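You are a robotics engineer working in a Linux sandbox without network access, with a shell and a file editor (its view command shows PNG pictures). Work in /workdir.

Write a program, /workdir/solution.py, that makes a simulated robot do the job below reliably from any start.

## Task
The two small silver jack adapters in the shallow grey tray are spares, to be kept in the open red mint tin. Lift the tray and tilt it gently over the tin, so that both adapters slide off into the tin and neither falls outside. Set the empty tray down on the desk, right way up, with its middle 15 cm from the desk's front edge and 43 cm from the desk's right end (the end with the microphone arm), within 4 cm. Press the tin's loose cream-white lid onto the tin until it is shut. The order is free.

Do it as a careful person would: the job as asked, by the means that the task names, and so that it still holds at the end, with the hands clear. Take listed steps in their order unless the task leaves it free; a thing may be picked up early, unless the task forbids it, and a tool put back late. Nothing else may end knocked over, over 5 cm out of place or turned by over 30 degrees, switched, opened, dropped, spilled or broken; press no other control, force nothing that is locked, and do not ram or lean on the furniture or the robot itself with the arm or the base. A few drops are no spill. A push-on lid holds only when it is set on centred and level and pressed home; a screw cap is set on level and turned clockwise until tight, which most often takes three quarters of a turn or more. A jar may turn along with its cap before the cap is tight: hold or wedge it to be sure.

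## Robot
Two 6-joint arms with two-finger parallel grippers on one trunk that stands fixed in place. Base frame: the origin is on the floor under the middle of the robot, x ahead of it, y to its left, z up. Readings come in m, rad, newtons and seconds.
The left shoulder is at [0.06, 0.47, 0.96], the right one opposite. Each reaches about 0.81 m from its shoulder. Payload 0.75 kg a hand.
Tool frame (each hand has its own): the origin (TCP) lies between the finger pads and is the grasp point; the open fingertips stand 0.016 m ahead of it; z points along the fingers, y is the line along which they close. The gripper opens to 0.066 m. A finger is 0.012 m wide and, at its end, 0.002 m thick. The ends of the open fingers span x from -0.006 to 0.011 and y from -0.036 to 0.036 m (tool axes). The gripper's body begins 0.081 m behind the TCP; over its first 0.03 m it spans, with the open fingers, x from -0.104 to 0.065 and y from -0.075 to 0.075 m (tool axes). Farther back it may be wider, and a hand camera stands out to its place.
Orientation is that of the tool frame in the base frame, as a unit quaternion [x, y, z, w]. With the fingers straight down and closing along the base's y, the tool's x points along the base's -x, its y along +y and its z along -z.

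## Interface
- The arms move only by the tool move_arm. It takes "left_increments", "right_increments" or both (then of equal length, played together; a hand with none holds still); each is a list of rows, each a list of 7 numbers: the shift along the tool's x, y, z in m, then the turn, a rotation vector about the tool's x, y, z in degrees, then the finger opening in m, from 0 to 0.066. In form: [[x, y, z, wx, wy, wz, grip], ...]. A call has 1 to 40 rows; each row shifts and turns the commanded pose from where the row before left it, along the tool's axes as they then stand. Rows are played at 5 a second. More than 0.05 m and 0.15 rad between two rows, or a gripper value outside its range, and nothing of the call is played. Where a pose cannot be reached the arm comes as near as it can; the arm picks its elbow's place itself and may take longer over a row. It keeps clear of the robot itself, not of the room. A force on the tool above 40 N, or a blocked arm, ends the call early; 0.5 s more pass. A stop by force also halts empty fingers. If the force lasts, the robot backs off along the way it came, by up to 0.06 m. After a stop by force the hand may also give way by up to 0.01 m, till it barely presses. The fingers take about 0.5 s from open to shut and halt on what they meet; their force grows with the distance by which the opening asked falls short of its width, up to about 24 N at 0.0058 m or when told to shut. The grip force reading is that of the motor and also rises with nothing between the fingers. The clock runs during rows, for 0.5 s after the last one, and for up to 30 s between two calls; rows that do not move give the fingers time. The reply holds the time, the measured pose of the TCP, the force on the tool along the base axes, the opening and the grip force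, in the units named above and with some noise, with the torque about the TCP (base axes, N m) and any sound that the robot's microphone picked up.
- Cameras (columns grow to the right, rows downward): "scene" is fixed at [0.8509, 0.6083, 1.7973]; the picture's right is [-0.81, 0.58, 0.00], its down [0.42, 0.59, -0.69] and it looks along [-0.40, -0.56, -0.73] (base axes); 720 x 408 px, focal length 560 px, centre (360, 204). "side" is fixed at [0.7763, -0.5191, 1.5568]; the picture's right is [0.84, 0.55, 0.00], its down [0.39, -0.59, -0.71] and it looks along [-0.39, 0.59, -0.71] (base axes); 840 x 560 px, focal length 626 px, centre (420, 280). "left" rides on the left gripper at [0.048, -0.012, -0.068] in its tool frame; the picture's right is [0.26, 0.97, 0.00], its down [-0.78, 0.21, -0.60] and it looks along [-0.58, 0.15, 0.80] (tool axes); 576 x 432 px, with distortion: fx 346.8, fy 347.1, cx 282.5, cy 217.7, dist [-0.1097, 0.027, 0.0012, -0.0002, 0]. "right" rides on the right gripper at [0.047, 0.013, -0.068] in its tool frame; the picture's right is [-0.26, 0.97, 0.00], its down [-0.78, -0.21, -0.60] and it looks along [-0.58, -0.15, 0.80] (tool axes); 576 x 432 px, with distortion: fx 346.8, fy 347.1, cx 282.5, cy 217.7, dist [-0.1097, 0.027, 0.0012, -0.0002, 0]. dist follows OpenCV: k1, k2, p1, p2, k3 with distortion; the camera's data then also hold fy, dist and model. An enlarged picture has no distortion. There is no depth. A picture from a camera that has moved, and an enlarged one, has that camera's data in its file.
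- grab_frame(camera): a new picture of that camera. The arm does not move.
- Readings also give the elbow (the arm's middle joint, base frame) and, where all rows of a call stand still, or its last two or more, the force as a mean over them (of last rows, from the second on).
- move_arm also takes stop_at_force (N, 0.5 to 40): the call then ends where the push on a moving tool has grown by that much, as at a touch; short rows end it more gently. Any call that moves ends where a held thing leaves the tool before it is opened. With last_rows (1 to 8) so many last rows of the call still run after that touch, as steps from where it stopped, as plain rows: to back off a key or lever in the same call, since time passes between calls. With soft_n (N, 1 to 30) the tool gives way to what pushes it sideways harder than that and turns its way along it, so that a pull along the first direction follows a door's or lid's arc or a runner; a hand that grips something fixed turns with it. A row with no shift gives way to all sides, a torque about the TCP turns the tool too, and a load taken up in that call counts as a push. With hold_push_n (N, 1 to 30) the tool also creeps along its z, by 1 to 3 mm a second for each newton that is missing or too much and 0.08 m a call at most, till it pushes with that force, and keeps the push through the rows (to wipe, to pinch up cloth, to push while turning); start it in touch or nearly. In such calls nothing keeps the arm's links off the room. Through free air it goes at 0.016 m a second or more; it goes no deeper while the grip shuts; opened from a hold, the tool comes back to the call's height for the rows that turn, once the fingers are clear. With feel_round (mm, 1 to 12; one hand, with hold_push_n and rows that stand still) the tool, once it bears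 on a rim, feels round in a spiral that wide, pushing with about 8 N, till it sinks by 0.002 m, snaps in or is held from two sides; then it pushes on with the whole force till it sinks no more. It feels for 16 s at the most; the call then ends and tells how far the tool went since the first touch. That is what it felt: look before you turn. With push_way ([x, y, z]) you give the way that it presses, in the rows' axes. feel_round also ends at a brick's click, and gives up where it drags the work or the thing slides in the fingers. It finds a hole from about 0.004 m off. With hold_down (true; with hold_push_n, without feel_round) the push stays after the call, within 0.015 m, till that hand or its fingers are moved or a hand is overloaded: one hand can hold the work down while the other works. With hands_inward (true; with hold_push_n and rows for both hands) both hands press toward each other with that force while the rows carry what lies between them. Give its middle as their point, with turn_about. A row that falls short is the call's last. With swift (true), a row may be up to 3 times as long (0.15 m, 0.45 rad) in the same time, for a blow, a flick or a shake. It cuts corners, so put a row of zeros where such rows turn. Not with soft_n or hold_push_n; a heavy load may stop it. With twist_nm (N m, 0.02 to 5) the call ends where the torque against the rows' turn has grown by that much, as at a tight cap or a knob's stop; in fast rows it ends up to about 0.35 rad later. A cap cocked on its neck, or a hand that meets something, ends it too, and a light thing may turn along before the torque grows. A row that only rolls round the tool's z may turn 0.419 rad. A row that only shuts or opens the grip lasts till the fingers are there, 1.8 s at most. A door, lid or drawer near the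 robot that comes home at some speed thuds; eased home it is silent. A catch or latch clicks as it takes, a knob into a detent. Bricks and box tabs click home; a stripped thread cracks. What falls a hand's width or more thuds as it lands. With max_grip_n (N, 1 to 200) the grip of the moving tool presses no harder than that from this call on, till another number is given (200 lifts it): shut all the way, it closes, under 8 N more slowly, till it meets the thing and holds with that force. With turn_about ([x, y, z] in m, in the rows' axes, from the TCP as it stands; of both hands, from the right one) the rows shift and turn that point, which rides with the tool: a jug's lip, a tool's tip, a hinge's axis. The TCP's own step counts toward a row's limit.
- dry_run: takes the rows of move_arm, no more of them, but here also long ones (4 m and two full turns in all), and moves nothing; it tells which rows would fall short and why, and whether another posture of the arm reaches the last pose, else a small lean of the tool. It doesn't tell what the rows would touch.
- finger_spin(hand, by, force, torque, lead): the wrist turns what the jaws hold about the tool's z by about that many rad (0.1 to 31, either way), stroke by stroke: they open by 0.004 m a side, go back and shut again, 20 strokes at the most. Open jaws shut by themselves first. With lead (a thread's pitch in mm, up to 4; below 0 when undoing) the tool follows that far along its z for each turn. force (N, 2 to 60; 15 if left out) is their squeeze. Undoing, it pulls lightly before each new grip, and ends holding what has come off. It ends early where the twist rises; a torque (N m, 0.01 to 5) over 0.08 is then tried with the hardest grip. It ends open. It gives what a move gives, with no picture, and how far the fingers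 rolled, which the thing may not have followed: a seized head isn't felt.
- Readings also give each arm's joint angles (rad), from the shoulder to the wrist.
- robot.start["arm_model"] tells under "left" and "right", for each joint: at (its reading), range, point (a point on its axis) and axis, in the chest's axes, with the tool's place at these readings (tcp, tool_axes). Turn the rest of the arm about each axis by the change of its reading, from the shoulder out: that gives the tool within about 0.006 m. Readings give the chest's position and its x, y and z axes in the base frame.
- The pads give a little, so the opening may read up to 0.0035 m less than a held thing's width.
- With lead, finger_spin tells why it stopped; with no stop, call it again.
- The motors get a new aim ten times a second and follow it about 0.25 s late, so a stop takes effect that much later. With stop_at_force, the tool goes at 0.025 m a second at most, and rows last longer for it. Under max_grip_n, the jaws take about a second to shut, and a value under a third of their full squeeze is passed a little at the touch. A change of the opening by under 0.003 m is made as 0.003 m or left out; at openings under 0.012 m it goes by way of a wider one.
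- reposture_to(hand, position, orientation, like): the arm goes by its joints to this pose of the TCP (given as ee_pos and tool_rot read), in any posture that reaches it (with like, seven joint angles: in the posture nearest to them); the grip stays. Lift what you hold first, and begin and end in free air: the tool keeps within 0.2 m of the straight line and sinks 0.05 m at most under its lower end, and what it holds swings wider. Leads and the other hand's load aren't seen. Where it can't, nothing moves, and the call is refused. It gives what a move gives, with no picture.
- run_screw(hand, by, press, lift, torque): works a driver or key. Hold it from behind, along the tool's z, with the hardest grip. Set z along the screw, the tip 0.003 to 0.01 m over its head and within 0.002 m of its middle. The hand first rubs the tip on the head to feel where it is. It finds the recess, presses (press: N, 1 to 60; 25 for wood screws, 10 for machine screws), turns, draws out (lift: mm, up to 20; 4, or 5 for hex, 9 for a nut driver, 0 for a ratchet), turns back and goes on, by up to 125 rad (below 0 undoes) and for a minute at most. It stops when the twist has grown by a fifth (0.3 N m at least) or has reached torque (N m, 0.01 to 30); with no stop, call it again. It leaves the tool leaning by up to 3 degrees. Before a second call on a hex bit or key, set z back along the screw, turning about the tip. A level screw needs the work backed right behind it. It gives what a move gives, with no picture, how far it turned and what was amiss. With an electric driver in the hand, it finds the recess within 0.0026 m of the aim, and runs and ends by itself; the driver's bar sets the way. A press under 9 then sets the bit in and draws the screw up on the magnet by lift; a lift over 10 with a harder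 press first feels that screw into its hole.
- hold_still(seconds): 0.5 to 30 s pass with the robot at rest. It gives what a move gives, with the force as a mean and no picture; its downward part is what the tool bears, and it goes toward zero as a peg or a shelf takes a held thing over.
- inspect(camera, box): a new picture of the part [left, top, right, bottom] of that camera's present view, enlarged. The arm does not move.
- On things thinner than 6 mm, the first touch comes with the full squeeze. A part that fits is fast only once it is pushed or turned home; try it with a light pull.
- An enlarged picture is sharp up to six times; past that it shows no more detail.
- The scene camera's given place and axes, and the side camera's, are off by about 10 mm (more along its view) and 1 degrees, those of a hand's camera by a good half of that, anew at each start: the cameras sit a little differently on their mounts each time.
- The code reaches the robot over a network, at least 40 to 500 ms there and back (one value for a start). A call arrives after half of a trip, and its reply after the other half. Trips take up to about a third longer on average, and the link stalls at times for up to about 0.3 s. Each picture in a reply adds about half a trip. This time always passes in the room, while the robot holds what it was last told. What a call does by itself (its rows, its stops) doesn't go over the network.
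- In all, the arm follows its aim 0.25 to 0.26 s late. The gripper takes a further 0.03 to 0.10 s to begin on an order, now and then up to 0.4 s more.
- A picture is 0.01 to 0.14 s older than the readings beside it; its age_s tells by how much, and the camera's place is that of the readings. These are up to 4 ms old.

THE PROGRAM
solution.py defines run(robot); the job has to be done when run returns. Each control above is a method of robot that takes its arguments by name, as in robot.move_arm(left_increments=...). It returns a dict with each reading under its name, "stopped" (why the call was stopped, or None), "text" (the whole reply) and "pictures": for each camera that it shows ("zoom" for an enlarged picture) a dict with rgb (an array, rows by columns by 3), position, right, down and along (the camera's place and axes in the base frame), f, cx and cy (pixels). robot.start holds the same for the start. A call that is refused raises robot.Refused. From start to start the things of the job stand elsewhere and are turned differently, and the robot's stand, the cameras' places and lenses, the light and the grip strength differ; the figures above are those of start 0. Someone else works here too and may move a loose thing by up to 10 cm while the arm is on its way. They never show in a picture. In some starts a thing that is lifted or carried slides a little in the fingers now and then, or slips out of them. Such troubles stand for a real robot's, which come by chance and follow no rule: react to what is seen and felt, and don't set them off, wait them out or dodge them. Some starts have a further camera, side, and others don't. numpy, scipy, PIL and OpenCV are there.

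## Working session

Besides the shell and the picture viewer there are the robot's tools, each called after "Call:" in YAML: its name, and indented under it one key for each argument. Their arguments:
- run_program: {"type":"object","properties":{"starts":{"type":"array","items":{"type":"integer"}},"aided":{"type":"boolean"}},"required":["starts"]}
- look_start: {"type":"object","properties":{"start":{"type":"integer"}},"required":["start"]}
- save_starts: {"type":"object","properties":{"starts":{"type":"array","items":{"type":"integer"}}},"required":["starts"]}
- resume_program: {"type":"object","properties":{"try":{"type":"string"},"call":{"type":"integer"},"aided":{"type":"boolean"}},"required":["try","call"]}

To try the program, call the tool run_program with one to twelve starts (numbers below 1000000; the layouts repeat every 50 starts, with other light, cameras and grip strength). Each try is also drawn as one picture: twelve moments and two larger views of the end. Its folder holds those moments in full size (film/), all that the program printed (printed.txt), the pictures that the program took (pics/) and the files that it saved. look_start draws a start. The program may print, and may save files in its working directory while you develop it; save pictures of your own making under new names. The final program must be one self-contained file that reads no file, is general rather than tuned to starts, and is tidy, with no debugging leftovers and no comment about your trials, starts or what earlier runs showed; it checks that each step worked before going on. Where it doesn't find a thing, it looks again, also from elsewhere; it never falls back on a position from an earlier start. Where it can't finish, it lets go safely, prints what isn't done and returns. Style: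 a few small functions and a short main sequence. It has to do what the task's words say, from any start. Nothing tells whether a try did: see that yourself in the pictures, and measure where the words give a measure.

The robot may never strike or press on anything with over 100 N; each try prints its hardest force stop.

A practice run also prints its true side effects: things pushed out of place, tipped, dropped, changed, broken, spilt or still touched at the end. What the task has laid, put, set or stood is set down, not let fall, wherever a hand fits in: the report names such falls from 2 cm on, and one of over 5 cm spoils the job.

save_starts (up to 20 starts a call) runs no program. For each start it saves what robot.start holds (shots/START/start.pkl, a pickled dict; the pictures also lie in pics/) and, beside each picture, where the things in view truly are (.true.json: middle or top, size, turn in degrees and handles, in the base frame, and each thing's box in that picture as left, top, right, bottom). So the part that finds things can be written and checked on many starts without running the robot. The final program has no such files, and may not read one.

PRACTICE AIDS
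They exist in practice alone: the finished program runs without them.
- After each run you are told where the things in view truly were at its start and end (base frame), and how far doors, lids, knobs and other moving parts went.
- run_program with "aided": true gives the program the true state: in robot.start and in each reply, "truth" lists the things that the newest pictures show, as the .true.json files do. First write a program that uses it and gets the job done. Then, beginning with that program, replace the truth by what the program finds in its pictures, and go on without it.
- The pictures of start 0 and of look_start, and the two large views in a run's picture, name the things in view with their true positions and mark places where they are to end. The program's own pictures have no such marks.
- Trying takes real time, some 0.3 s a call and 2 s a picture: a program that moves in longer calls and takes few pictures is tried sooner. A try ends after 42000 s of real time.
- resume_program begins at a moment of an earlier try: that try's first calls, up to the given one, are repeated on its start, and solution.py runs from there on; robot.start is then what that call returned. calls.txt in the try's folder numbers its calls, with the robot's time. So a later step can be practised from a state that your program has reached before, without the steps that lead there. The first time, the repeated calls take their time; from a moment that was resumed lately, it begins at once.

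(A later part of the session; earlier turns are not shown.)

```bash
cd /workdir; cat src/a_geometry.py src/b_vision.py
```

```text
"""Pour two jack adapters from a tray into a tin, set the tray down and shut the tin.

Poses are 4 x 4 matrices in the base frame, lengths are in metres and angles in degrees.
A thing's frame lies in the middle of its underside, with x along its length.
"""
from collections import namedtuple
from contextlib import suppress
from itertools import product

import cv2
import numpy as np
from numpy.linalg import inv, norm
from scipy.ndimage import gaussian_filter1d
from scipy.spatial.transform import Rotation


class Trouble(Exception):
    """A step did not work."""


# ---------------------------------------------------------------- poses

def frame(rotation=np.eye(3), position=(0, 0, 0)):
    T = np.eye(4)
    T[:3, :3], T[:3, 3] = rotation, position
    return T


def shift(x=0.0, y=0.0, z=0.0):
    return frame(position=(x, y, z))


def turn(axis, degrees):
    i, j = {'x': (1, 2), 'y': (2, 0), 'z': (0, 1)}[axis]
    c, s, T = np.cos(np.radians(degrees)), np.sin(np.radians(degrees)), np.eye(4)
    T[i, i], T[i, j], T[j, i], T[j, j] = c, -s, s, c
    return T


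def twist(vector):
    """The pose of a shift and a rotation vector (rad), given as six numbers."""
    return frame(Rotation.from_rotvec(vector[3:]).as_matrix(), vector[:3])


def apply(T, points):
    return np.asarray(points) @ T[:3, :3].T + T[:3, 3]


def rotation_vector(T):
    return Rotation.from_matrix(T[:3, :3]).as_rotvec()


def heading(T):
    return np.degrees(np.arctan2(T[1, 0], T[0, 0]))


def tilt(T):
    return np.degrees(np.arccos(min(T[2, 2], 1)))


def level(T):
    return shift(*T[:3, 3]) @ turn('z', heading(T))


def apart(A, B):
    return norm((A - B)[:2, 3])


def facing(T, like):
    """T or T turned by half a turn, whichever heads more like the other pose."""
    return T if T[:2, 0] @ like[:2, 0] >= 0 else T @ turn('z', 180)


def hand(x, y, z, yaw=0, lean=0):
    """A tool pose with the fingers down, their tips leaning toward the heading yaw."""
    return shift(x, y, z) @ turn('z', yaw) @ turn('y', 180 - lean)


def pinch(x, y, z, yaw, lean):
    """Like hand, for the point between the pads' ends."""
    return hand(x, y, z, yaw, lean) @ shift(z=-0.012)


def hover(T):
    """The tool pose from which a grasp is begun and to which the hand withdraws."""
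    return shift(z=0.035) @ T @ shift(z=-0.02)


def between(A, B, stride):
    """Poses from A (left out) to B, at most a stride apart; a radian counts as 0.22 m."""
    way, swing = (B - A)[:3, 3], rotation_vector(inv(A) @ B)
    count = int(max(norm(way), 0.22 * norm(swing)) / stride) + 1
    return [shift(*way * t) @ A @ twist(np.r_[0, 0, 0, swing * t])
            for t in np.arange(1, count + 1) / count]


# ---------------------------------------------------------------- seeing

def redness(r, g, b):
    return (r - 1.6 * g + 0.6 * np.minimum(b, g)) / (r + 25)


def greyness(r, g, b):
    return (np.minimum(r, b) + 1) / (np.maximum(r, b) + 15)


def whiteness(r, g, b):
    return b / 255


def woodiness(r, g, b):
    return (r - b) / 255


def darkness(r, g, b):
    return -np.log(r + 40)


def ring(length, width, radius, z):
    """The corner points of a level rectangle with rounded corners."""
    angles = np.radians([a + 90 * k for k in range(4) for a in (0, 30, 60, 90)])
    corners = np.repeat([[1, 1], [-1, 1], [-1, -1], [1, -1]], 4, 0)
    middles = corners * [length / 2 - radius, width / 2 - radius]
    return np.c_[middles + radius * np.c_[np.cos(angles), np.sin(angles)], np.full(16, z)]


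# A shape stands out by a colour measure along the silhouette of one of its hulls. The tray has
# four, since its long and its short outer walls may each be lit or dark.
Shape = namedtuple('Shape', 'name length width height colour hulls')
TIN = Shape('tin', 0.065, 0.05, 0.07, redness,
            [np.r_[ring(0.065, 0.05, 0.003, 0), ring(0.065, 0.05, 0.003, 0.07)]])
LID = Shape('lid', 0.068, 0.053, 0.012, whiteness, [ring(0.068, 0.053, 0.003, 0.012)])
TRAY = Shape('tray', 0.15, 0.1, 0.014, greyness,
             [np.r_[ring(0.15, 0.1, 0.005, 0.014), ring(length, width, 0.005, 0)]
              for length, width in product((0.15, 0.1), (0.1, 0.05))])
TILTED_TRAY = TRAY._replace(hulls=TRAY.hulls[:1])
TRAY_WALL, TRAY_FLOOR = 0.0025, 0.0035


class Picture:
    """A camera's picture with its lens and its pose."""

    def __init__(self, data):
        self.rgb = cv2.GaussianBlur(data['rgb'].astype(np.float32), (0, 0), 0.7)
        axes = np.array([data['right'], data['down'], data['along']]).T
        self.pose = frame(Rotation.from_matrix(axes).as_matrix(), data['position'])
        self.focal = np.array([data['f'], data.get('fy', data['f'])])
        self.centre = np.array([data['cx'], data['cy']]) - 0.5
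        self.distortion = data.get('dist', np.zeros(5))

    def colour(self, measure):
        return measure(*cv2.split(self.rgb)).astype(np.float32)

    def project(self, points):
        x, y, z = np.moveaxis(apply(inv(self.pose), points), -1, 0)
        x, y = np.clip([x, y] / np.maximum(z, 1e-6), -1.5, 1.5)
        k1, k2, p1, p2, _ = self.distortion
        r = x * x + y * y
        gain = 1 + k1 * r + k2 * r * r + 2 * (p1 * y + p2 * x)
        return np.stack([x * gain + p2 * r, y * gain + p1 * r], -1) * self.focal + self.centre

    def scale(self, T):
        """Pixels per metre at a pose."""
        return self.focal[0] / max((inv(self.pose) @ T)[2, 3], 0.05)


def sample(image, pixels):
    """The image's values at a grid of pixels; NaN outside the image."""
    return cv2.remap(image, pixels.astype(np.float32), None, cv2.INTER_LINEAR,
                     borderValue=(np.nan,) * 3)


def overhead(picture, measure, plane, xs, ys):
    """A colour measure as seen from above on a plane, with a row for each x."""
    grid = np.stack([*np.meshgrid(xs, ys, indexing='ij'), np.zeros((len(xs), len(ys)))], -1)
    return sample(picture.colour(measure), picture.project(apply(plane, grid)))


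def silhouette(picture, hull, T):
    """The edges that bound a hull in the picture, as pairs of points in its own frame."""
    pixels = picture.project(apply(T, hull)).astype(np.float32)
    order = cv2.convexHull(pixels, returnPoints=False).ravel()
    return list(zip(hull[order], hull[np.roll(order, -1)]))


def tray_edges(picture, T):
    """Where the tray's bright rim and its foot may stand out."""
    foot, outer, inner = (silhouette(picture, hull, T) for hull in (
        TRAY.hulls[0], ring(0.15, 0.1, 0.005, 0.014), ring(0.145, 0.095, 0.003, 0.014)))
    return [(a, b) for a, b in foot if a[2] + b[2] == 0] + outer + [(b, a) for a, b in inner]


def trace(picture, edges, T, spacing):
    """Points along the edges and the outward normal of each in the picture."""
    points, ways = [], []
    for a, b in edges:
        count = round(norm(b - a) / spacing)
        points += [a + (b - a) * (k + 0.5) / count for k in range(count)]
        ways += [b - a] * count
    points, ways = np.array(points), np.array(ways)
    way = picture.project(apply(T, points + 0.01 * ways)) - picture.project(apply(T, points))
    return points, way[:, ::-1] * [1, -1] / (norm(way, axis=1, keepdims=True) + 1e-9)


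def search(picture, image, edges, T, span, spacing):
    """For several depths: the best contrast across the edges within the span, and its pose."""
    steps = np.linspace(-span, span, 17)
    points, normals = trace(picture, edges, T, spacing)
    normals = normals * max(0.1 * span * picture.scale(T), 2)
    for depth in np.linspace(-1.2 * span, 1.2 * span, 7):
        shifts = np.array(list(product(steps, steps, [depth]))) @ picture.pose[:3, :3].T
        pixels = picture.project(apply(T, points) + shifts[:, None])
        contrast = sample(image, pixels - normals) - sample(image, pixels + normals)
        scores = np.clip(np.nan_to_num(contrast), -0.2, 0.2).mean(1)
        yield scores.max(), shift(*shifts[scores.argmax()]) @ T


def nearest_edges(image, pixels, normals, reach):
    """Where the image falls most steeply along each normal, and how far to trust that."""
    steps = np.arange(-reach - 3, reach + 3.1, 0.5)
    profiles = sample(image, pixels[:, None] + steps[:, None] * normals[:, None])
    slopes = np.nan_to_num(-2 * gaussian_filter1d(profiles, 1.5, order=1, mode='nearest'))
    k = 6 + np.argmax(slopes[:, 6:-6] * (1 - 0.4 * (steps[6:-6] / reach) ** 2), 1)
    a, b, c = (slopes[np.arange(len(k)), k + i] for i in (-1, 0, 1))
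    offsets = steps[k] + np.clip(0.25 * (a - c) / np.minimum(a - 2 * b + c, -1e-9), -0.5, 0.5)
    return pixels + offsets[:, None] * normals, (b > 0.015) * np.clip(b / 0.05, 0, 1)


def refine(picture, image, edges_at, T, spacing, leeway, reaches=(12, 8, 5, 3, 3)):
    """Fit a pose to the image's edges. Returns it and the share of edge points that agree."""
    prior, x = np.diag(np.array(leeway) ** -2.0), np.zeros(6)
    for reach in reaches:
        points, normals = trace(picture, edges_at(T @ twist(x)), T @ twist(x), spacing)
        pixels = picture.project(apply(T @ twist(x), points))
        found, trust = nearest_edges(image, pixels, normals, reach)

        def misfit(x):
            return ((picture.project(apply(T @ twist(x), points)) - found) * normals).sum(1)

        for _ in range(4):
            r = misfit(x)
            J = np.array([(misfit(x + 1e-5 * e) - r) / 1e-5 for e in np.eye(6)])
            weighted = J * trust / (1 + (4 * r / reach) ** 2) ** 2 / (reach / 2) ** 2
            x = x - np.linalg.solve(weighted @ J.T + prior, weighted @ r + prior @ x)
    return T @ twist(x), np.mean(trust / (1 + (misfit(x) / 1.5) ** 4))


def fit(picture, shape, guess, span=0.02, turns=(0,), sway=0.08):
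    """The pose of a shape near a guess, and the share of its outline that is seen there."""
    image, spacing = picture.colour(shape.colour), shape.length / 12
    leeway, fits = (0.03, 0.03, 0.03, sway, sway, sway), []
    for hull in shape.hulls:
        starts = [start for T in (guess @ turn('z', angle) for angle in turns)
                  for start in search(picture, image, silhouette(picture, hull, T), T, span, spacing)]
        fits += [refine(picture, image, lambda T: silhouette(picture, hull, T), T, spacing / 4, leeway)
                 for _, T in sorted(starts, key=lambda start: -start[0])[:6]]
    if shape is TRAY:
        image = picture.colour(whiteness)
        fits = [refine(picture, image, lambda T: tray_edges(picture, T), T, spacing / 4, leeway, (5, 3, 3))
                for T, _ in fits]
    return max(fits, key=lambda result: result[1])


def spot(picture, shape, near, radius):
    """The likeliest pose of a shape that stands in the plane of near, within a radius of it."""
    cell, hull = 0.003, shape.hulls[0]
    steps, height = np.arange(-radius - 0.1, radius + 0.1, cell), hull[:, 2].mean()
    plane = shift(*near[:3, 3]) @ shift(z=height)
    image = overhead(picture, shape.colour, plane, steps, steps)
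    unseen = np.isnan(image) | (np.hypot(steps[:, None], steps) > radius)
    image = np.nan_to_num(image, nan=np.nanmedian(np.r_[image.ravel(), 0]))
    ray, grid, best = (plane - picture.pose)[:3, 3], np.mgrid[-40:41, -40:41], (-np.inf, near)
    for angle in range(0, 180, 10):
        corners = apply(turn('z', angle), hull) - np.outer(hull[:, 2] - height, ray / ray[2])
        outline = cv2.convexHull(np.int32(corners[:, 1::-1] / cell + 40.5))
        inside = cv2.fillConvexPoly(np.zeros((81, 81)), outline, 1)
        rim = cv2.dilate(inside, np.ones((9, 9))) - inside
        x, y = np.tensordot(turn('z', -angle)[:2, :2] / [[shape.length], [shape.width]], grid, 1)
        masks = [inside] + [rim * (a > np.abs(b)) for a, b in ((x, y), (-x, y), (y, x), (-y, x))]
        middle, *sides = (cv2.filter2D(image, -1, mask / mask.sum()) for mask in masks)
        score = np.where(unseen, -np.inf, 2 * middle - np.mean(sides, 0) - np.max(sides, 0))
        i, j = np.unravel_index(score.argmax(), score.shape)
        if score[i, j] > best[0]:
            best = score[i, j], shift(*near[:3, 3]) @ shift(steps[i], steps[j]) @ turn('z', angle)
    return facing(best[1], near)


def desk_corner(picture, tray):
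    """The desk's front right corner, x pointing away, seen in the plane that the tray lies on."""
    plane = tray @ turn('z', -heading(tray))
    xs, ys = np.arange(-0.35, 0.3, 0.002), np.arange(-0.75, 0.1, 0.002)
    views = {angle: overhead(picture, lambda r, g, b: g, plane @ turn('z', angle), xs, ys)
             for angle in np.arange(-9, 9.1, 0.5)}
    wood = overhead(picture, woodiness, plane, xs, ys) > 0.2
    fronts, ends = [], []
    for angle, view in views.items():
        rise = np.nan_to_num((view[4:] - view[:-4]) * wood[4:])[:, ys > -0.35].mean(1)
        fronts.append((rise.max(), angle, xs[2 + rise.argmax()]))
    front_rise, front_angle, x = max(fronts)
    for angle, view in views.items():
        rise = np.nan_to_num(view[:, 6:] - view[:, :-6])[np.abs(xs - x - 0.15) < 0.08].mean(0)
        rise *= (ys[3:-3] < -0.2) * (abs(angle - front_angle) <= 2)
        ends.append((rise.max(), ys[3 + rise.argmax()]))
    end_rise, y = max(ends)
    if min(front_rise, end_rise) < 20:
        raise Trouble('the edges of the desk are not seen')
    return plane @ turn('z', front_angle) @ shift(x, y)


def adapter_marks(picture, tray):
    """Where along the tray's length its floor shows the fine lines of shiny things, if at all."""
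    xs, ys = np.arange(-0.06, 0.06, 0.001), np.arange(-0.036, 0.036, 0.001)
    image = np.nan_to_num(overhead(picture, darkness, tray @ shift(z=0.008), xs, ys))
    lines = cv2.morphologyEx(image, cv2.MORPH_TOPHAT, np.ones((7, 7)))
    marks = xs[np.nonzero(lines > 0.2)[0]]
    return list(marks) if len(marks) > 30 else []


def finger_edges(opening):
    """The edges of both fingers' ends that a hand's camera sees, in the tool frame."""
    corners = np.array([[10.7, 9.3, -1.1], [6.2, 1.9, 18.9], [6.2, -0.1, 18.9],
                        [-3.4, -0.1, 18.9], [-10.8, 1.9, -1.1]]) / 1000 + [0, opening / 2, 0]
    edges = [(corners[i + 1], corners[i]) for i in (0, 2, 3)]
    return edges + [(b * [1, -1, 1], a * [1, -1, 1]) for a, b in edges]
```

```bash
cd /workdir; cat src/c_arm.py
```

```text
# ---------------------------------------------------------------- moving

OPEN = 0.066
LIFT = shift(z=0.028)
SIGN = {'left': -1, 'right': 1}
# How far at least each joint's command leads it while its angle falls, and while it rises.
FRICTION = np.array([[-0.05, -1.7, -0.3, 0, -0.1, 0], [0.1, 0.5, 0.3, 0, 0.1, 0]])


def shoulder(side):
    return np.array([0.06, -0.47 * SIGN[side], 0.96])


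def tool_pose(side, q):
    return (shift(*shoulder(side)) @ turn('z', q[0]) @ turn('y', q[1]) @ shift(0.0596, 0, 0.3)
            @ turn('y', q[2]) @ shift(z=0.3) @ turn('z', q[3]) @ turn('y', q[4])
            @ turn('z', q[5]) @ shift(z=0.2))


def joint_angles(side, T):
    """The joint angles of a tool pose, with the elbow up and the wrist bent down."""
    wrist = apply(T, (0, 0, -0.2)) - shoulder(side)
    upper, offset = np.hypot(0.0596, 0.3), np.arctan2(0.0596, 0.3)
    bend = np.arccos(np.clip((wrist @ wrist - upper ** 2 - 0.09) / (0.6 * upper), -1, 1))
    lift = (np.arctan2(norm(wrist[:2]), wrist[2]) - offset
            - np.arctan2(0.3 * np.sin(bend), upper + 0.3 * np.cos(bend)))
    arm = np.degrees([np.arctan2(wrist[1], wrist[0]), lift, bend + offset])
    M = (turn('z', arm[0]) @ turn('y', arm[1] + arm[2])).T @ T
    return np.r_[arm, np.degrees([np.arctan2(M[1, 2], M[0, 2]), np.arccos(np.clip(M[2, 2], -1, 1)),
                                  np.arctan2(M[2, 1], -M[2, 0])])]


def stretch(side, *poses):
    """By how many degrees the elbow is too straight for ease on a way; inf if out of range."""
    way = [poses[0]] + [T for A, B in zip(poses, poses[1:]) for T in between(A, B, 0.04)]
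    q = np.array([joint_angles(side, T) for T in way])
    inside = (q > [-160, -95, 37, -160, 14, -160]) & (q < [160, 66, 170, 160, 120, 160])
    if inside.all() and np.all(np.abs(np.diff(q, axis=0)) < 60):
        return max(62 - q[:, 2].min(), 0)
    return np.inf


class Arm:
    """One arm with its gripper and its camera."""

    def __init__(self, robot, side):
        self.robot, self.side, self.reading = robot, side, robot.start
        self.command, self.opening, self.trail = self.pose, OPEN, []
        self.lens = Picture(robot.start['pictures'][side])
        self.mount = self.given_mount = inv(self.pose) @ self.lens.pose

    @property
    def pose(self):
        return frame(Rotation.from_quat(self.reading[self.side + '_tool_rot']).as_matrix(),
                     self.reading[self.side + '_ee_pos'])

    @property
    def width(self):
        return self.reading[self.side + '_width']

    @property
    def joints(self):
        return joint_angles(self.side, self.pose)

    @property
    def lag(self):
        return joint_angles(self.side, self.command) - self.joints

    def move(self, *poses, speed=0.12, rest=1):
        """Command the tool through the poses in straight lines, then rest for some rows."""
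        rows = []
        if self.trail:
            self.trail += poses
        for goal in poses:
            for T in between(self.command, goal, speed / 5):
                step, self.command = inv(self.command) @ T, T
                rows.append([*step[:3, 3], *np.degrees(rotation_vector(step)), self.opening])
        rows = np.array(rows + [[0] * 6 + [self.opening]] * rest).tolist()
        for k in range(0, len(rows), 40):
            self.reading = self.robot.move_arm(**{self.side + '_increments': rows[k:k + 40]})
            if self.reading['stopped']:
                self.command = self.pose
                raise Trouble(f'the {self.side} arm stopped: {self.reading["stopped"]}')

    def nudge(self, goal, speed=0.06):
        """Move to a goal nearby, commanding beyond it what the joints lose to sag and friction."""
        aim, lag = joint_angles(self.side, goal), self.lag
        lag = np.where(aim < self.joints - 0.12, np.minimum(lag, FRICTION[0]), lag)
        lag = np.where(aim > self.joints + 0.12, np.maximum(lag, FRICTION[1]), lag)
        self.move(tool_pose(self.side, aim + lag), speed=speed, rest=0)

    def settle(self, goal, within=0.0015, height=0.003):
        """Nudge the tool until it is read at the goal."""
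        for _ in range(6):
            if (apart(goal, self.pose) < within and abs((goal - self.pose)[2, 3]) < height
                    and norm(rotation_vector(inv(self.pose) @ goal)) < 0.02):
                break
            self.nudge(goal)

    def sink(self, line, step):
        """Nudge the tool a step down the vertical through a pose. Returns how far it went."""
        height = self.pose[2, 3]
        self.nudge(shift(z=height - step - line[2, 3]) @ line)
        return height - self.pose[2, 3]

    def touch_down(self, goal):
        """Come down on a goal whose height is roughly known, until the tool rests lightly."""
        self.settle(shift(z=0.014) @ goal, height=0.005)
        commands, sunk = [], []
        while self.pose[2, 3] > goal[2, 3] - 0.03 and len(sunk) < 20:
            commands.append(self.command)
            sunk.append(self.sink(goal, 0.004))
            if len(sunk) > 1 and sum(sunk[-2:]) < 0.003 and self.lag[1] > 1.15:
                return self.move(commands[-2], rest=0)
        raise Trouble(f'the {self.side} hand feels nothing to rest on')

    def press(self, force):
        """Push straight down on what the tool rests on, until the force reads so high."""
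        command, pose = self.command, self.pose
        with suppress(Trouble):  # a stop by force is a full press too
            for _ in range(10):
                if self.reading[self.side + '_contact_force'][2] < force:
                    self.sink(pose, 0.008)
            self.move(rest=2)
            self.move(command, speed=0.06, rest=0)

    def set_fingers(self, opening):
        self.opening = opening
        self.move(rest=4)

    def grip(self, width):
        """Shut the fingers on a thing of a known width."""
        self.set_fingers(0)
        if abs(self.width - width) > 0.001 + 0.12 * width:
            raise Trouble(f'the {self.side} hand has missed its grasp')
        self.trail = [self.pose]

    def lift(self):
        self.settle(LIFT @ self.pose, within=0.005, height=0.005)
        self.move()

    def put(self, goal):
        """Set down what the hand holds and withdraw. Returns the pose in which it let go."""
        self.touch_down(goal)
        rest, self.trail = self.pose, []
        self.set_fingers(min(self.width + 0.025, OPEN))
        self.settle(shift(z=0.03) @ rest, within=0.004, height=0.008)
        self.move(hover(rest))
        return rest

    def let_go(self):
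        """Take what the hand holds back the way it came and set it down; lift an empty hand."""
        trail, self.trail = self.trail, []
        if trail and self.width > 0.001:
            self.move(*trail[:0:-1], speed=0.08)
            self.put(trail[0])
        elif self.pose[2, 3] < 0.95:
            self.set_fingers(min(self.width + 0.025, OPEN))
            self.move(hover(self.pose), speed=0.06)

    def look(self, shape=None, at=None, margin=0.02):
        """A picture from the hand's camera: all of its view, or enlarged on a shape at a pose."""
        if shape is None:
            data = self.robot.grab_frame(camera=self.side)['pictures'][self.side]
        else:
            self.lens.pose = self.pose @ self.mount
            pixels, size = self.lens.project(apply(at, shape.hulls[0])), self.lens.rgb.shape[1::-1]
            half = (np.ptp(pixels, axis=0) / 2 + margin * self.lens.scale(at)) / size
            half = np.multiply(size, np.clip(half.max(), 0.09, 0.5))
            middle = np.clip((pixels.min(0) + pixels.max(0)) / 2, half, size - half)
            box = [int(x) for x in (*(middle - half), *(middle + half))]
            data = self.robot.inspect(camera=self.side, box=box)['pictures']['zoom']
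        picture = Picture(data)
        picture.pose = picture.pose @ inv(self.given_mount) @ self.mount
        return picture

    def calibrate(self, poses):
        """Find how the camera truly sits on the hand, from the open fingers in its picture."""
        self.opening = OPEN
        for pose in poses:
            self.move(pose, rest=2)
            picture, edges = self.look(), finger_edges(self.width)
            image = picture.colour(darkness)
            _, tool = max(search(picture, image, edges, self.pose, 0.014, 0.002), key=lambda s: s[0])
            tool, seen = refine(picture, image, lambda T: edges, tool, 0.001,
                                (0.005, 0.005, 0.008, 0.006, 0.006, 0.008))
            if seen > 0.7:
                self.mount = inv(tool) @ picture.pose
                return
        raise Trouble(f'the {self.side} camera does not make out its fingers')

    def viewpoint(self, T):
        """The pose from which the camera sees a thing from close by, clear of the fingers."""
        x, y, _ = T[:3, 3] - shoulder(self.side)
        tool = hand(0, 0, 0, np.degrees(np.arctan2(y, x)), 20)
        return shift(*(T[:3, 3] - apply(tool @ self.mount, (0, -0.035, 0.24)))) @ tool

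    def aimed(self, eye, target):
        """The pose that puts the camera at eye, with the target in the middle of its picture."""
        x, y, z = np.subtract(target, eye)
        camera = (shift(*eye) @ turn('z', np.degrees(np.arctan2(y, x)))
                  @ turn('y', np.degrees(np.arctan2(np.hypot(x, y), z))) @ turn('z', 90))
        return camera @ inv(self.mount)
```

```bash
cd /workdir; cat src/d_steps.py src/e_job.py
```

```text
# ---------------------------------------------------------------- handling things

DESK = 0.8  # the height of its top
PARK = {'left': hand(0.24, 0.3, 1.02, -40, 10), 'right': hand(0.22, -0.28, 0.97, 40, 15)}
HAND_BODY = np.array([*product((-0.04, 0.04), (-0.075, 0.075), (-0.081, -0.11)),
                      *product((-0.104, 0.07), (-0.04, 0.04), (-0.07, -0.13))])
# A way to move a thing: the arm, its pose in the thing's frame, the poses that the thing is to
# pass, and a cost for ranking.
Plan = namedtuple('Plan', 'side grasp way cost', defaults=[0])


def sight(arm, shape, guess, least, span=0.02, **options):
    """A thing's pose from an enlarged picture of the place where it should be."""
    T, seen = fit(arm.look(shape, guess, span + 0.01), shape, guess, span, **options)
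    if seen < least:
        raise Trouble(f'the {shape.name} is not seen where it should be')
    return T


def find(arm, shape, near, radius):
    """A thing's pose, if it stands upright within a radius of near and in the camera's view."""
    turns = range(0, 180, 10) if shape is TIN else (-5, 0, 5)
    T = sight(arm, shape, spot(arm.look(), shape, near, radius), 0.55, 0.025, turns=turns)
    if tilt(T) > 15 or abs((T - near)[2, 3]) > 0.05:
        raise Trouble(f'the {shape.name} does not stand as it should')
    return facing(T, near)


class Handler:
    """The two arms, and where the things on the desk were last seen."""

    def __init__(self, robot):
        self.arms = {side: Arm(robot, side) for side in SIGN}
        self.at, self.corner = {}, None

    def note(self, shape, T, like):
        """Keep a seen pose, set level at the height of another."""
        self.at[shape.name] = shift(z=(like - T)[2, 3]) @ level(T)

    def park(self, arm):
        if not np.allclose(arm.command, PARK[arm.side]):
            arm.opening = OPEN
            if arm.command[2, 3] < 0.92:
                arm.move(arm.viewpoint(shift(*arm.command[:2, 3], DESK + 0.02)), rest=0)
            arm.move(PARK[arm.side])

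    def use(self, side):
        """An arm, once the other one is out of its way."""
        self.park(self.arms['left' if side == 'right' else 'right'])
        return self.arms[side]

    def search(self, arm, shape, near, radius):
        """Look for a thing from above the robot's table, from several places if need be."""
        x, y, z = near[:3, 3]
        for aside in (0, -0.1, 0.08):
            arm.move(arm.aimed((0.12, y + aside * SIGN[arm.side], 1.15), (x, y, z)), rest=2)
            with suppress(Trouble):
                return self.note(shape, find(arm, shape, near, radius), near)
        raise Trouble(f'the {shape.name} is not found')

    def examine(self, arm, shape):
        """A thing's pose as an arm sees it from close by; it is searched for if it is gone."""
        arm.opening = OPEN
        for _ in range(3):
            near = self.at[shape.name]
            arm.move(arm.viewpoint(near @ shift(z=shape.height / 2)), rest=2)
            try:
                T = find(arm, shape, near, 0.14)
            except Trouble:
                self.search(arm, shape, near, 0.25)
                continue
            self.note(shape, T, near)
            if apart(T, near) < 0.05:
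                return T
        raise Trouble(f'the {shape.name} is not seen from close by')

    def strain(self, side, *poses):
        """Like stretch, and inf too if the hand would meet the desk, its shelf or the gear around."""
        x, y, z = np.vstack([apply(inv(self.corner) @ T, HAND_BODY) for T in poses]).T
        floor = np.select([x > 0.365, y > 0.97, x > 0.28], [0.18, 0.1, 0.06], 0.03)
        return stretch(side, *poses) if np.all(z > floor) else np.inf

    def choose(self, shape, plans):
        """The easiest of the plans, or None if none can be carried out."""
        T, best, least = self.at[shape.name], None, np.inf
        for plan in sorted(plans, key=lambda plan: plan.cost):
            if plan.cost < least:
                poses = [P @ plan.grasp for P in (T, LIFT @ T, *plan.way)]
                view = self.arms[plan.side].viewpoint(T)
                cost = plan.cost + 2 * self.strain(plan.side, view, hover(poses[0]), *poses)
                if cost < least:
                    best, least = plan, cost
        return best

    def take(self, shape, plans):
        """Grasp a thing by the easiest plan. Returns that and the pose it was seen in."""
        side, plan = None, self.choose(shape, plans())
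        for _ in range(2):
            if plan and plan.side != side:
                side, T = plan.side, self.examine(self.use(plan.side), shape)
                plan = self.choose(shape, plans())
        if not plan or plan.side != side:
            raise Trouble(f'the {shape.name} is out of reach')
        arm = self.arms[side]
        arm.opening = 0.03 if shape is TRAY else OPEN
        arm.move(hover(T @ plan.grasp), rest=2)
        T = sight(arm, shape, T, 0.2, 0.015, sway=0.02)
        if (self.at[shape.name] @ plan.grasp)[2, 3] < DESK + 0.04:
            arm.touch_down(T @ plan.grasp)
        else:
            arm.settle(shift(z=0.03) @ T @ plan.grasp, height=0.006)
            arm.settle(T @ plan.grasp)
        arm.grip(TRAY_WALL if shape is TRAY else shape.width)
        return plan, T

    def lay(self, shape, plan, T):
        """Carry a held thing, seen at T before, low over the desk to the end of its way."""
        arm, start, goal = self.arms[plan.side], self.at[shape.name], plan.way[-1]
        T = shift(*(goal - T)[:2, 3]) @ T @ turn('z', heading(goal) - heading(start))
        arm.nudge(LIFT @ T @ plan.grasp, speed=0.08)
        arm.put(T @ plan.grasp)
        self.at[shape.name] = goal

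    def carry(self, shape, plans):
        """Move a thing. Returns the arm that did it and where the thing stood."""
        plan, T = self.take(shape, plans)
        arm, start = self.arms[plan.side], self.at[shape.name]
        arm.lift()
        self.lay(shape, plan, T)
        return arm, start


# ---------------------------------------------------------------- the job

TRAY_GOAL = shift(0.15, 0.425)  # from the desk's front right corner
WORK = turn('z', 75)  # how the tin is turned while it is filled and shut
ON_TIN = shift(z=TIN.height)
POUR_GRASP = pinch(0, -(TRAY.width - TRAY_WALL) / 2, TRAY_FLOOR + 0.012, 0, 30)
FULL_TILT = 120
LEANS = (10, 20, 30, 40, 50)


def end_grasp(z, flip, lean, skew=0):
    """A grasp across the tin or its lid, near one end so that the camera sees past it."""
    return turn('z', flip) @ pinch(-0.02, 0, z, skew, lean)


def pouring(angle, along=0.0):
    """The tray's pose in the tin's frame. Its lip is the long wall at +y."""
    tray = turn('x', -angle)
    low = apply(tray, TRAY.hulls[0])[:, 2].min()
    lip = apply(tray, (0, TRAY.width / 2 - TRAY_WALL, TRAY.height))
    along += np.interp(angle, (0, 45), (0.04, 0))
    ahead = np.interp(angle, (0, 60), (0.055, -0.011))
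    gap = np.interp(angle, (0, 60, 80), (0.03, 0.022, 0.01))
    return shift(-along, ahead - lip[1], TIN.height + gap - low) @ tray


def pour_way(tin):
    """The tray's way from beside the tin to its full tilt."""
    tin = facing(tin, WORK)
    beside = shift(y=-0.16) @ tin
    return [LIFT @ beside, shift(z=0.1) @ beside] + [tin @ pouring(a) for a in (0, 30, 60, 90, FULL_TILT)]


class Job(Handler):
    """The steps of the job. Each raises Trouble unless it worked, and may then be tried again."""

    def __init__(self, robot):
        super().__init__(robot)
        self.home = self.tray_from_afar = None
        self.marks, self.poured, self.push = [], False, 28

    def survey(self):
        """Calibrate the hands' cameras; find the tray, the desk's corner, the lid and the tin."""
        for side, spots in (('right', (0.19, 0.23, 0.15)), ('left', (0.29, 0.25, 0.33))):
            self.arms[side].calibrate(hand(x, -0.21 * SIGN[side], 1.08, -20, 5) for x in spots)
        self.search(self.arms['right'], TRAY, shift(0.45, -0.13, DESK) @ WORK, 0.25)
        self.measure_desk()
        self.examine(self.arms['right'], TRAY)
        front, arm = self.corner[0, 3], self.use('left')
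        self.search(arm, LID, shift(front + 0.1, 0.15, DESK), 0.2)
        self.search(arm, TIN, shift(front + 0.18, 0.05, DESK), 0.25)
        self.examine(arm, LID)

    def measure_desk(self):
        """See the tray, what lies in it and the desk's corner, all from one place."""
        arm, near = self.use('right'), self.at['tray']
        front, end = near[:2, 3] - (0.16, 0.54) if self.corner is None else self.corner[:2, 3]
        arm.opening = 0
        for back, aside in ((0, 0), (0.03, 0.05), (-0.02, -0.04)):
            x, y = 0.1 - back, end + 0.3 + aside
            ahead = 0.44 * np.tan(np.arctan2(front - x, 0.44) + np.radians(26))
            arm.move(arm.aimed((x, y, DESK + 0.44), (x + ahead, y, DESK)), rest=3)
            with suppress(Trouble):
                T = find(arm, TRAY, near, 0.14)
                corner = level(inv(T) @ desk_corner(arm.look(), T))
                self.marks = adapter_marks(arm.look(TRAY, T, 0.005), T)
                self.note(TRAY, T, near)
                self.corner, self.tray_from_afar = self.at['tray'] @ corner, self.at['tray']
                return
        raise Trouble('the tray and the edges of the desk are not seen together')

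    def tray_goal(self):
        """The tray's goal. A small gap between its far and its close view is the far view's error."""
        goal = (self.corner @ TRAY_GOAL)[:3, 3]
        if apart(self.at['tray'], self.tray_from_afar) < 0.045:
            goal = goal + (self.at['tray'] - self.tray_from_afar)[:3, 3]
        return facing(shift(*goal[:2], DESK) @ WORK, self.at['tray'])

    def tray_plans(self):
        goal = self.tray_goal()
        for lean, wall, flip in product((20, 35, 50), ((0, -0.04875), (0, 0.04875), (-0.07375, 0), (0.07375, 0)), (0, 180)):
            grasp = pinch(*wall, TRAY_FLOOR + 0.012, flip + (90 if wall[0] else 0), lean)
            yield Plan('right', grasp, [LIFT @ goal, goal], lean + 30 * abs(np.sign(wall[0])))

    def bother(self, tin):
        """How hard it is to fill and shut the tin at a pose: 0 at best, inf if it cannot be done."""
        tin = facing(tin, WORK)
        lid = ON_TIN @ tin @ end_grasp(0.011, 180, 30)
        crowding = max(0.16 - apart(tin, self.at['tray']), 0.115 - apart(tin, self.at['lid']), 0)
        if abs(heading(tin) - heading(WORK)) > 15 or tin[0, 3] < 0.42 or crowding > 0.035:
            return np.inf
        return (600 * crowding + self.strain('left', LIFT @ lid, lid)
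                + self.strain('right', *(T @ POUR_GRASP for T in pour_way(tin))))

    def tin_plans(self):
        spots = [shift(x, y, DESK) @ WORK for x in (0.445, 0.47) for y in np.arange(-0.12, 0.12, 0.01)]
        bother, work = min(((self.bother(T), T) for T in spots), key=lambda pair: pair[0])
        for skew, lean, side, flip in product((0, 10, -10, 20, -20), LEANS, SIGN, (0, 180)):
            goal = work @ turn('z', flip + 180 * (side == 'left'))
            cost = lean + 3 * abs(skew) + bother
            yield Plan(side, end_grasp(0.052, flip, lean, skew), [LIFT @ goal, goal], cost)

    def ready_tin(self):
        """Bring the tin to where both arms reach it well."""
        for _ in range(3):
            if self.bother(self.at['tin']) < 30:
                self.examine(self.use('left'), TIN)
                if self.bother(self.at['tin']) < 30:
                    return
            _, start = self.carry(TIN, self.tin_plans)
            if self.home is None:
                self.home = start
        raise Trouble('the tin does not get to a good place')

    def pour_plans(self):
        flip = turn('z', 0 if self.at['tray'][:2, 0] @ WORK[:2, 0] > 0 else 180)
        return [Plan('right', flip @ POUR_GRASP, [T @ flip for T in pour_way(self.at['tin'])])]

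    def pour(self):
        """Tilt the tray over the tin, set it down at its goal and see that it is empty."""
        if not self.poured:
            self.ready_tin()
            if not self.choose(TRAY, self.pour_plans()):
                self.carry(TRAY, self.tray_plans)
            plan, T = self.take(TRAY, self.pour_plans)
            way = [shift(z=T[2, 3] - DESK) @ P @ plan.grasp for P in plan.way[:3]]
            self.tilt_tray(way, -np.sign(plan.grasp[1, 3]) * np.mean(self.marks or [0]))
            self.poured = True
            self.arms['right'].move(*way[::-1], speed=0.08)
            self.lay(TRAY, plan._replace(way=[self.tray_goal()]), T)
        self.park(self.arms['right'])
        self.measure_desk()
        if self.marks:
            self.poured = False
            raise Trouble('an adapter has stayed in the tray')

    def tilt_tray(self, way, along):
        """Tilt the held tray step by step, steered by what the left camera sees of tray and tin."""
        eye, arm = self.arms['left'], self.arms['right']
        place, grasp = facing(self.at['tin'], WORK), POUR_GRASP
        eye.move(eye.aimed(apply(place, (0.246, 0.192, 0.28)), apply(place, (0, 0, 0.14))), rest=2)
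        tin = find(eye, TIN, place, 0.05)
        arm.lift()
        arm.move(*way, speed=0.08)
        place = arm.pose @ inv(grasp) @ inv(pouring(0))
        for angle in (30, 45, 60, 72, 82, 90, 98, 106, 113, FULL_TILT):
            goal = place @ pouring(angle, along) @ grasp
            arm.nudge(goal, speed=0.05 if angle < 80 else 0.025)
            arm.settle(goal, within=0.003)
            arm.move(rest=2 if angle < FULL_TILT else 8)
            if angle < 85:
                tin = sight(eye, TIN, tin, 0.45, 0.01)
                guess = tin @ inv(place) @ arm.pose @ inv(grasp)
                tray = inv(tin) @ sight(eye, TILTED_TRAY, guess, 0.4, 0.04 if angle == 30 else 0.015)
                place = shift(*(arm.pose - place @ tray @ grasp)[:3, 3]) @ place
                grasp = inv(place @ tray) @ arm.pose
            probe(eye, angle)
        arm.move(*(shift(z=0.01) @ place @ pouring(a, along) @ grasp for a in (FULL_TILT, 90, 60, 30)), speed=0.08)

    def place_tray(self):
        """Shift the tray until it is seen at its goal."""
        for _ in range(3):
            if self.at['tray'] is not self.tray_from_afar:
                self.park(self.arms['right'])
                self.measure_desk()
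            if apart(self.at['tray'], self.corner @ TRAY_GOAL) < 0.018:
                return
            self.carry(TRAY, self.tray_plans)
        raise Trouble('the tray does not get to its goal')

    def lid_plans(self):
        above = ON_TIN @ shift(z=0.018) @ self.at['tin']
        risen = shift(z=(above - self.at['lid'])[2, 3]) @ self.at['lid']
        for lean, flip in product(LEANS, (0, 180)):
            goal = facing(above, WORK) @ turn('z', 180 + flip)
            yield Plan('left', end_grasp(0.011, flip, lean), [risen, goal], lean)

    def shut_tin(self):
        """Set the lid on the tin, press it home and try it by lifting the tin by it."""
        if self.at['lid'][2, 3] < DESK + 0.03:
            self.ready_tin()
        plan, T = self.take(LID, self.lid_plans)
        arm, sunk = self.arms['left'], shift(z=(T - self.at['lid'])[2, 3])
        arm.lift()
        grasp = inv(sight(arm, LID, arm.pose @ inv(plan.grasp), 0.3, 0.008)) @ arm.pose
        arm.move(*(sunk @ P @ grasp for P in plan.way), speed=0.08, rest=2)
        tin, span = arm.pose @ inv(grasp) @ shift(z=-0.088), 0.025
        for _ in range(4):
            grasp = inv(sight(arm, LID, arm.pose @ inv(grasp), 0.3, 0.006)) @ arm.pose
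            tin, span = sight(arm, TIN, tin, 0.3, span), 0.008
            miss = inv(tin) @ arm.pose @ inv(grasp)
            if norm(miss[:2, 3]) < 0.0012 and abs(heading(miss)) < 1.5:
                break
            arm.settle(tin @ shift(z=0.086) @ grasp, 0.001, 0.004)
            arm.move(rest=1)
        lid = arm.put(tin @ ON_TIN @ grasp) @ inv(grasp)
        self.at['tin'] = facing(shift(z=DESK - tin[2, 3]) @ level(tin), self.at['tin'])
        self.at['lid'] = ON_TIN @ self.at['tin']
        arm.set_fingers(0)
        top = shift(*lid[:3, 3]) @ pinch(0, 0, LID.height + 0.011, -55, 25)
        arm.touch_down(top)
        arm.press(self.push)
        self.push = 36
        arm.settle(LIFT @ top, 0.005, 0.008)
        self.try_lid()

    def try_lid(self):
        """A shut lid lifts the tin, which then keeps its place in the hand's picture."""
        arm = self.arms['left']
        plan, T = self.take(LID, lambda: (plan._replace(way=[]) for plan in self.lid_plans()))
        red = arm.look().colour(redness) > 0.3
        arm.lift()
        lifted = arm.look().colour(redness) > 0.3
        print('iou', (red & lifted).sum(), (red | lifted).sum())
        arm.put(T @ plan.grasp)
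        if (red & lifted).sum() < 0.8 * (red | lifted).sum():
            raise Trouble('the lid does not hold')

    def return_plans(self):
        for short, angle in product((0, 0.012, 0.025), (0, 9, -9, 18, -18)):
            goal = shift(-short) @ self.home @ turn('z', angle) @ ON_TIN
            for lean, side, flip in product(LEANS, SIGN, (0, 180)):
                cost = lean + 2000 * short + 3 * abs(angle)
                yield Plan(side, end_grasp(0.009, flip, lean), [LIFT @ goal, goal], cost)

    def return_tin(self):
        """Put the shut tin back where it stood, or as near to that as an arm reaches."""
        if self.home is not None:
            arm, _ = self.carry(LID, self.return_plans)
            T = self.examine(arm, LID)
            if apart(T, self.home) > 0.04 or abs(heading(inv(self.home) @ T)) > 25:
                raise Trouble('the tin is not back in its place')

    def attempt(self, step, tries=4):
        """Do a step; after trouble, let go safely and try it anew."""
        for _ in range(tries):
            try:
                step()
                return True
            except Trouble as trouble:
                print(f'Trouble: {trouble}.')
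                self.clear()
        return False

    def clear(self):
        """Free both hands and take them off the desk."""
        for arm in self.arms.values():
            for action in (arm.let_go, lambda: self.park(arm)):
                with suppress(Trouble):
                    action()


def run(robot):
    job = Job(robot)
    steps = [(job.survey, 'finding the things'),
             (job.pour, 'pouring the adapters into the tin'),
             (job.place_tray, 'setting the tray down at its goal'),
             (job.shut_tin, 'shutting the tin'),
             (job.return_tin, 'putting the tin back')]
    while steps and job.attempt(steps[0][0]):
        steps.pop(0)
    job.clear()
    print('Not done: ' + ', '.join(name for _, name in steps) + '.' if steps else 'The job is done.')
```

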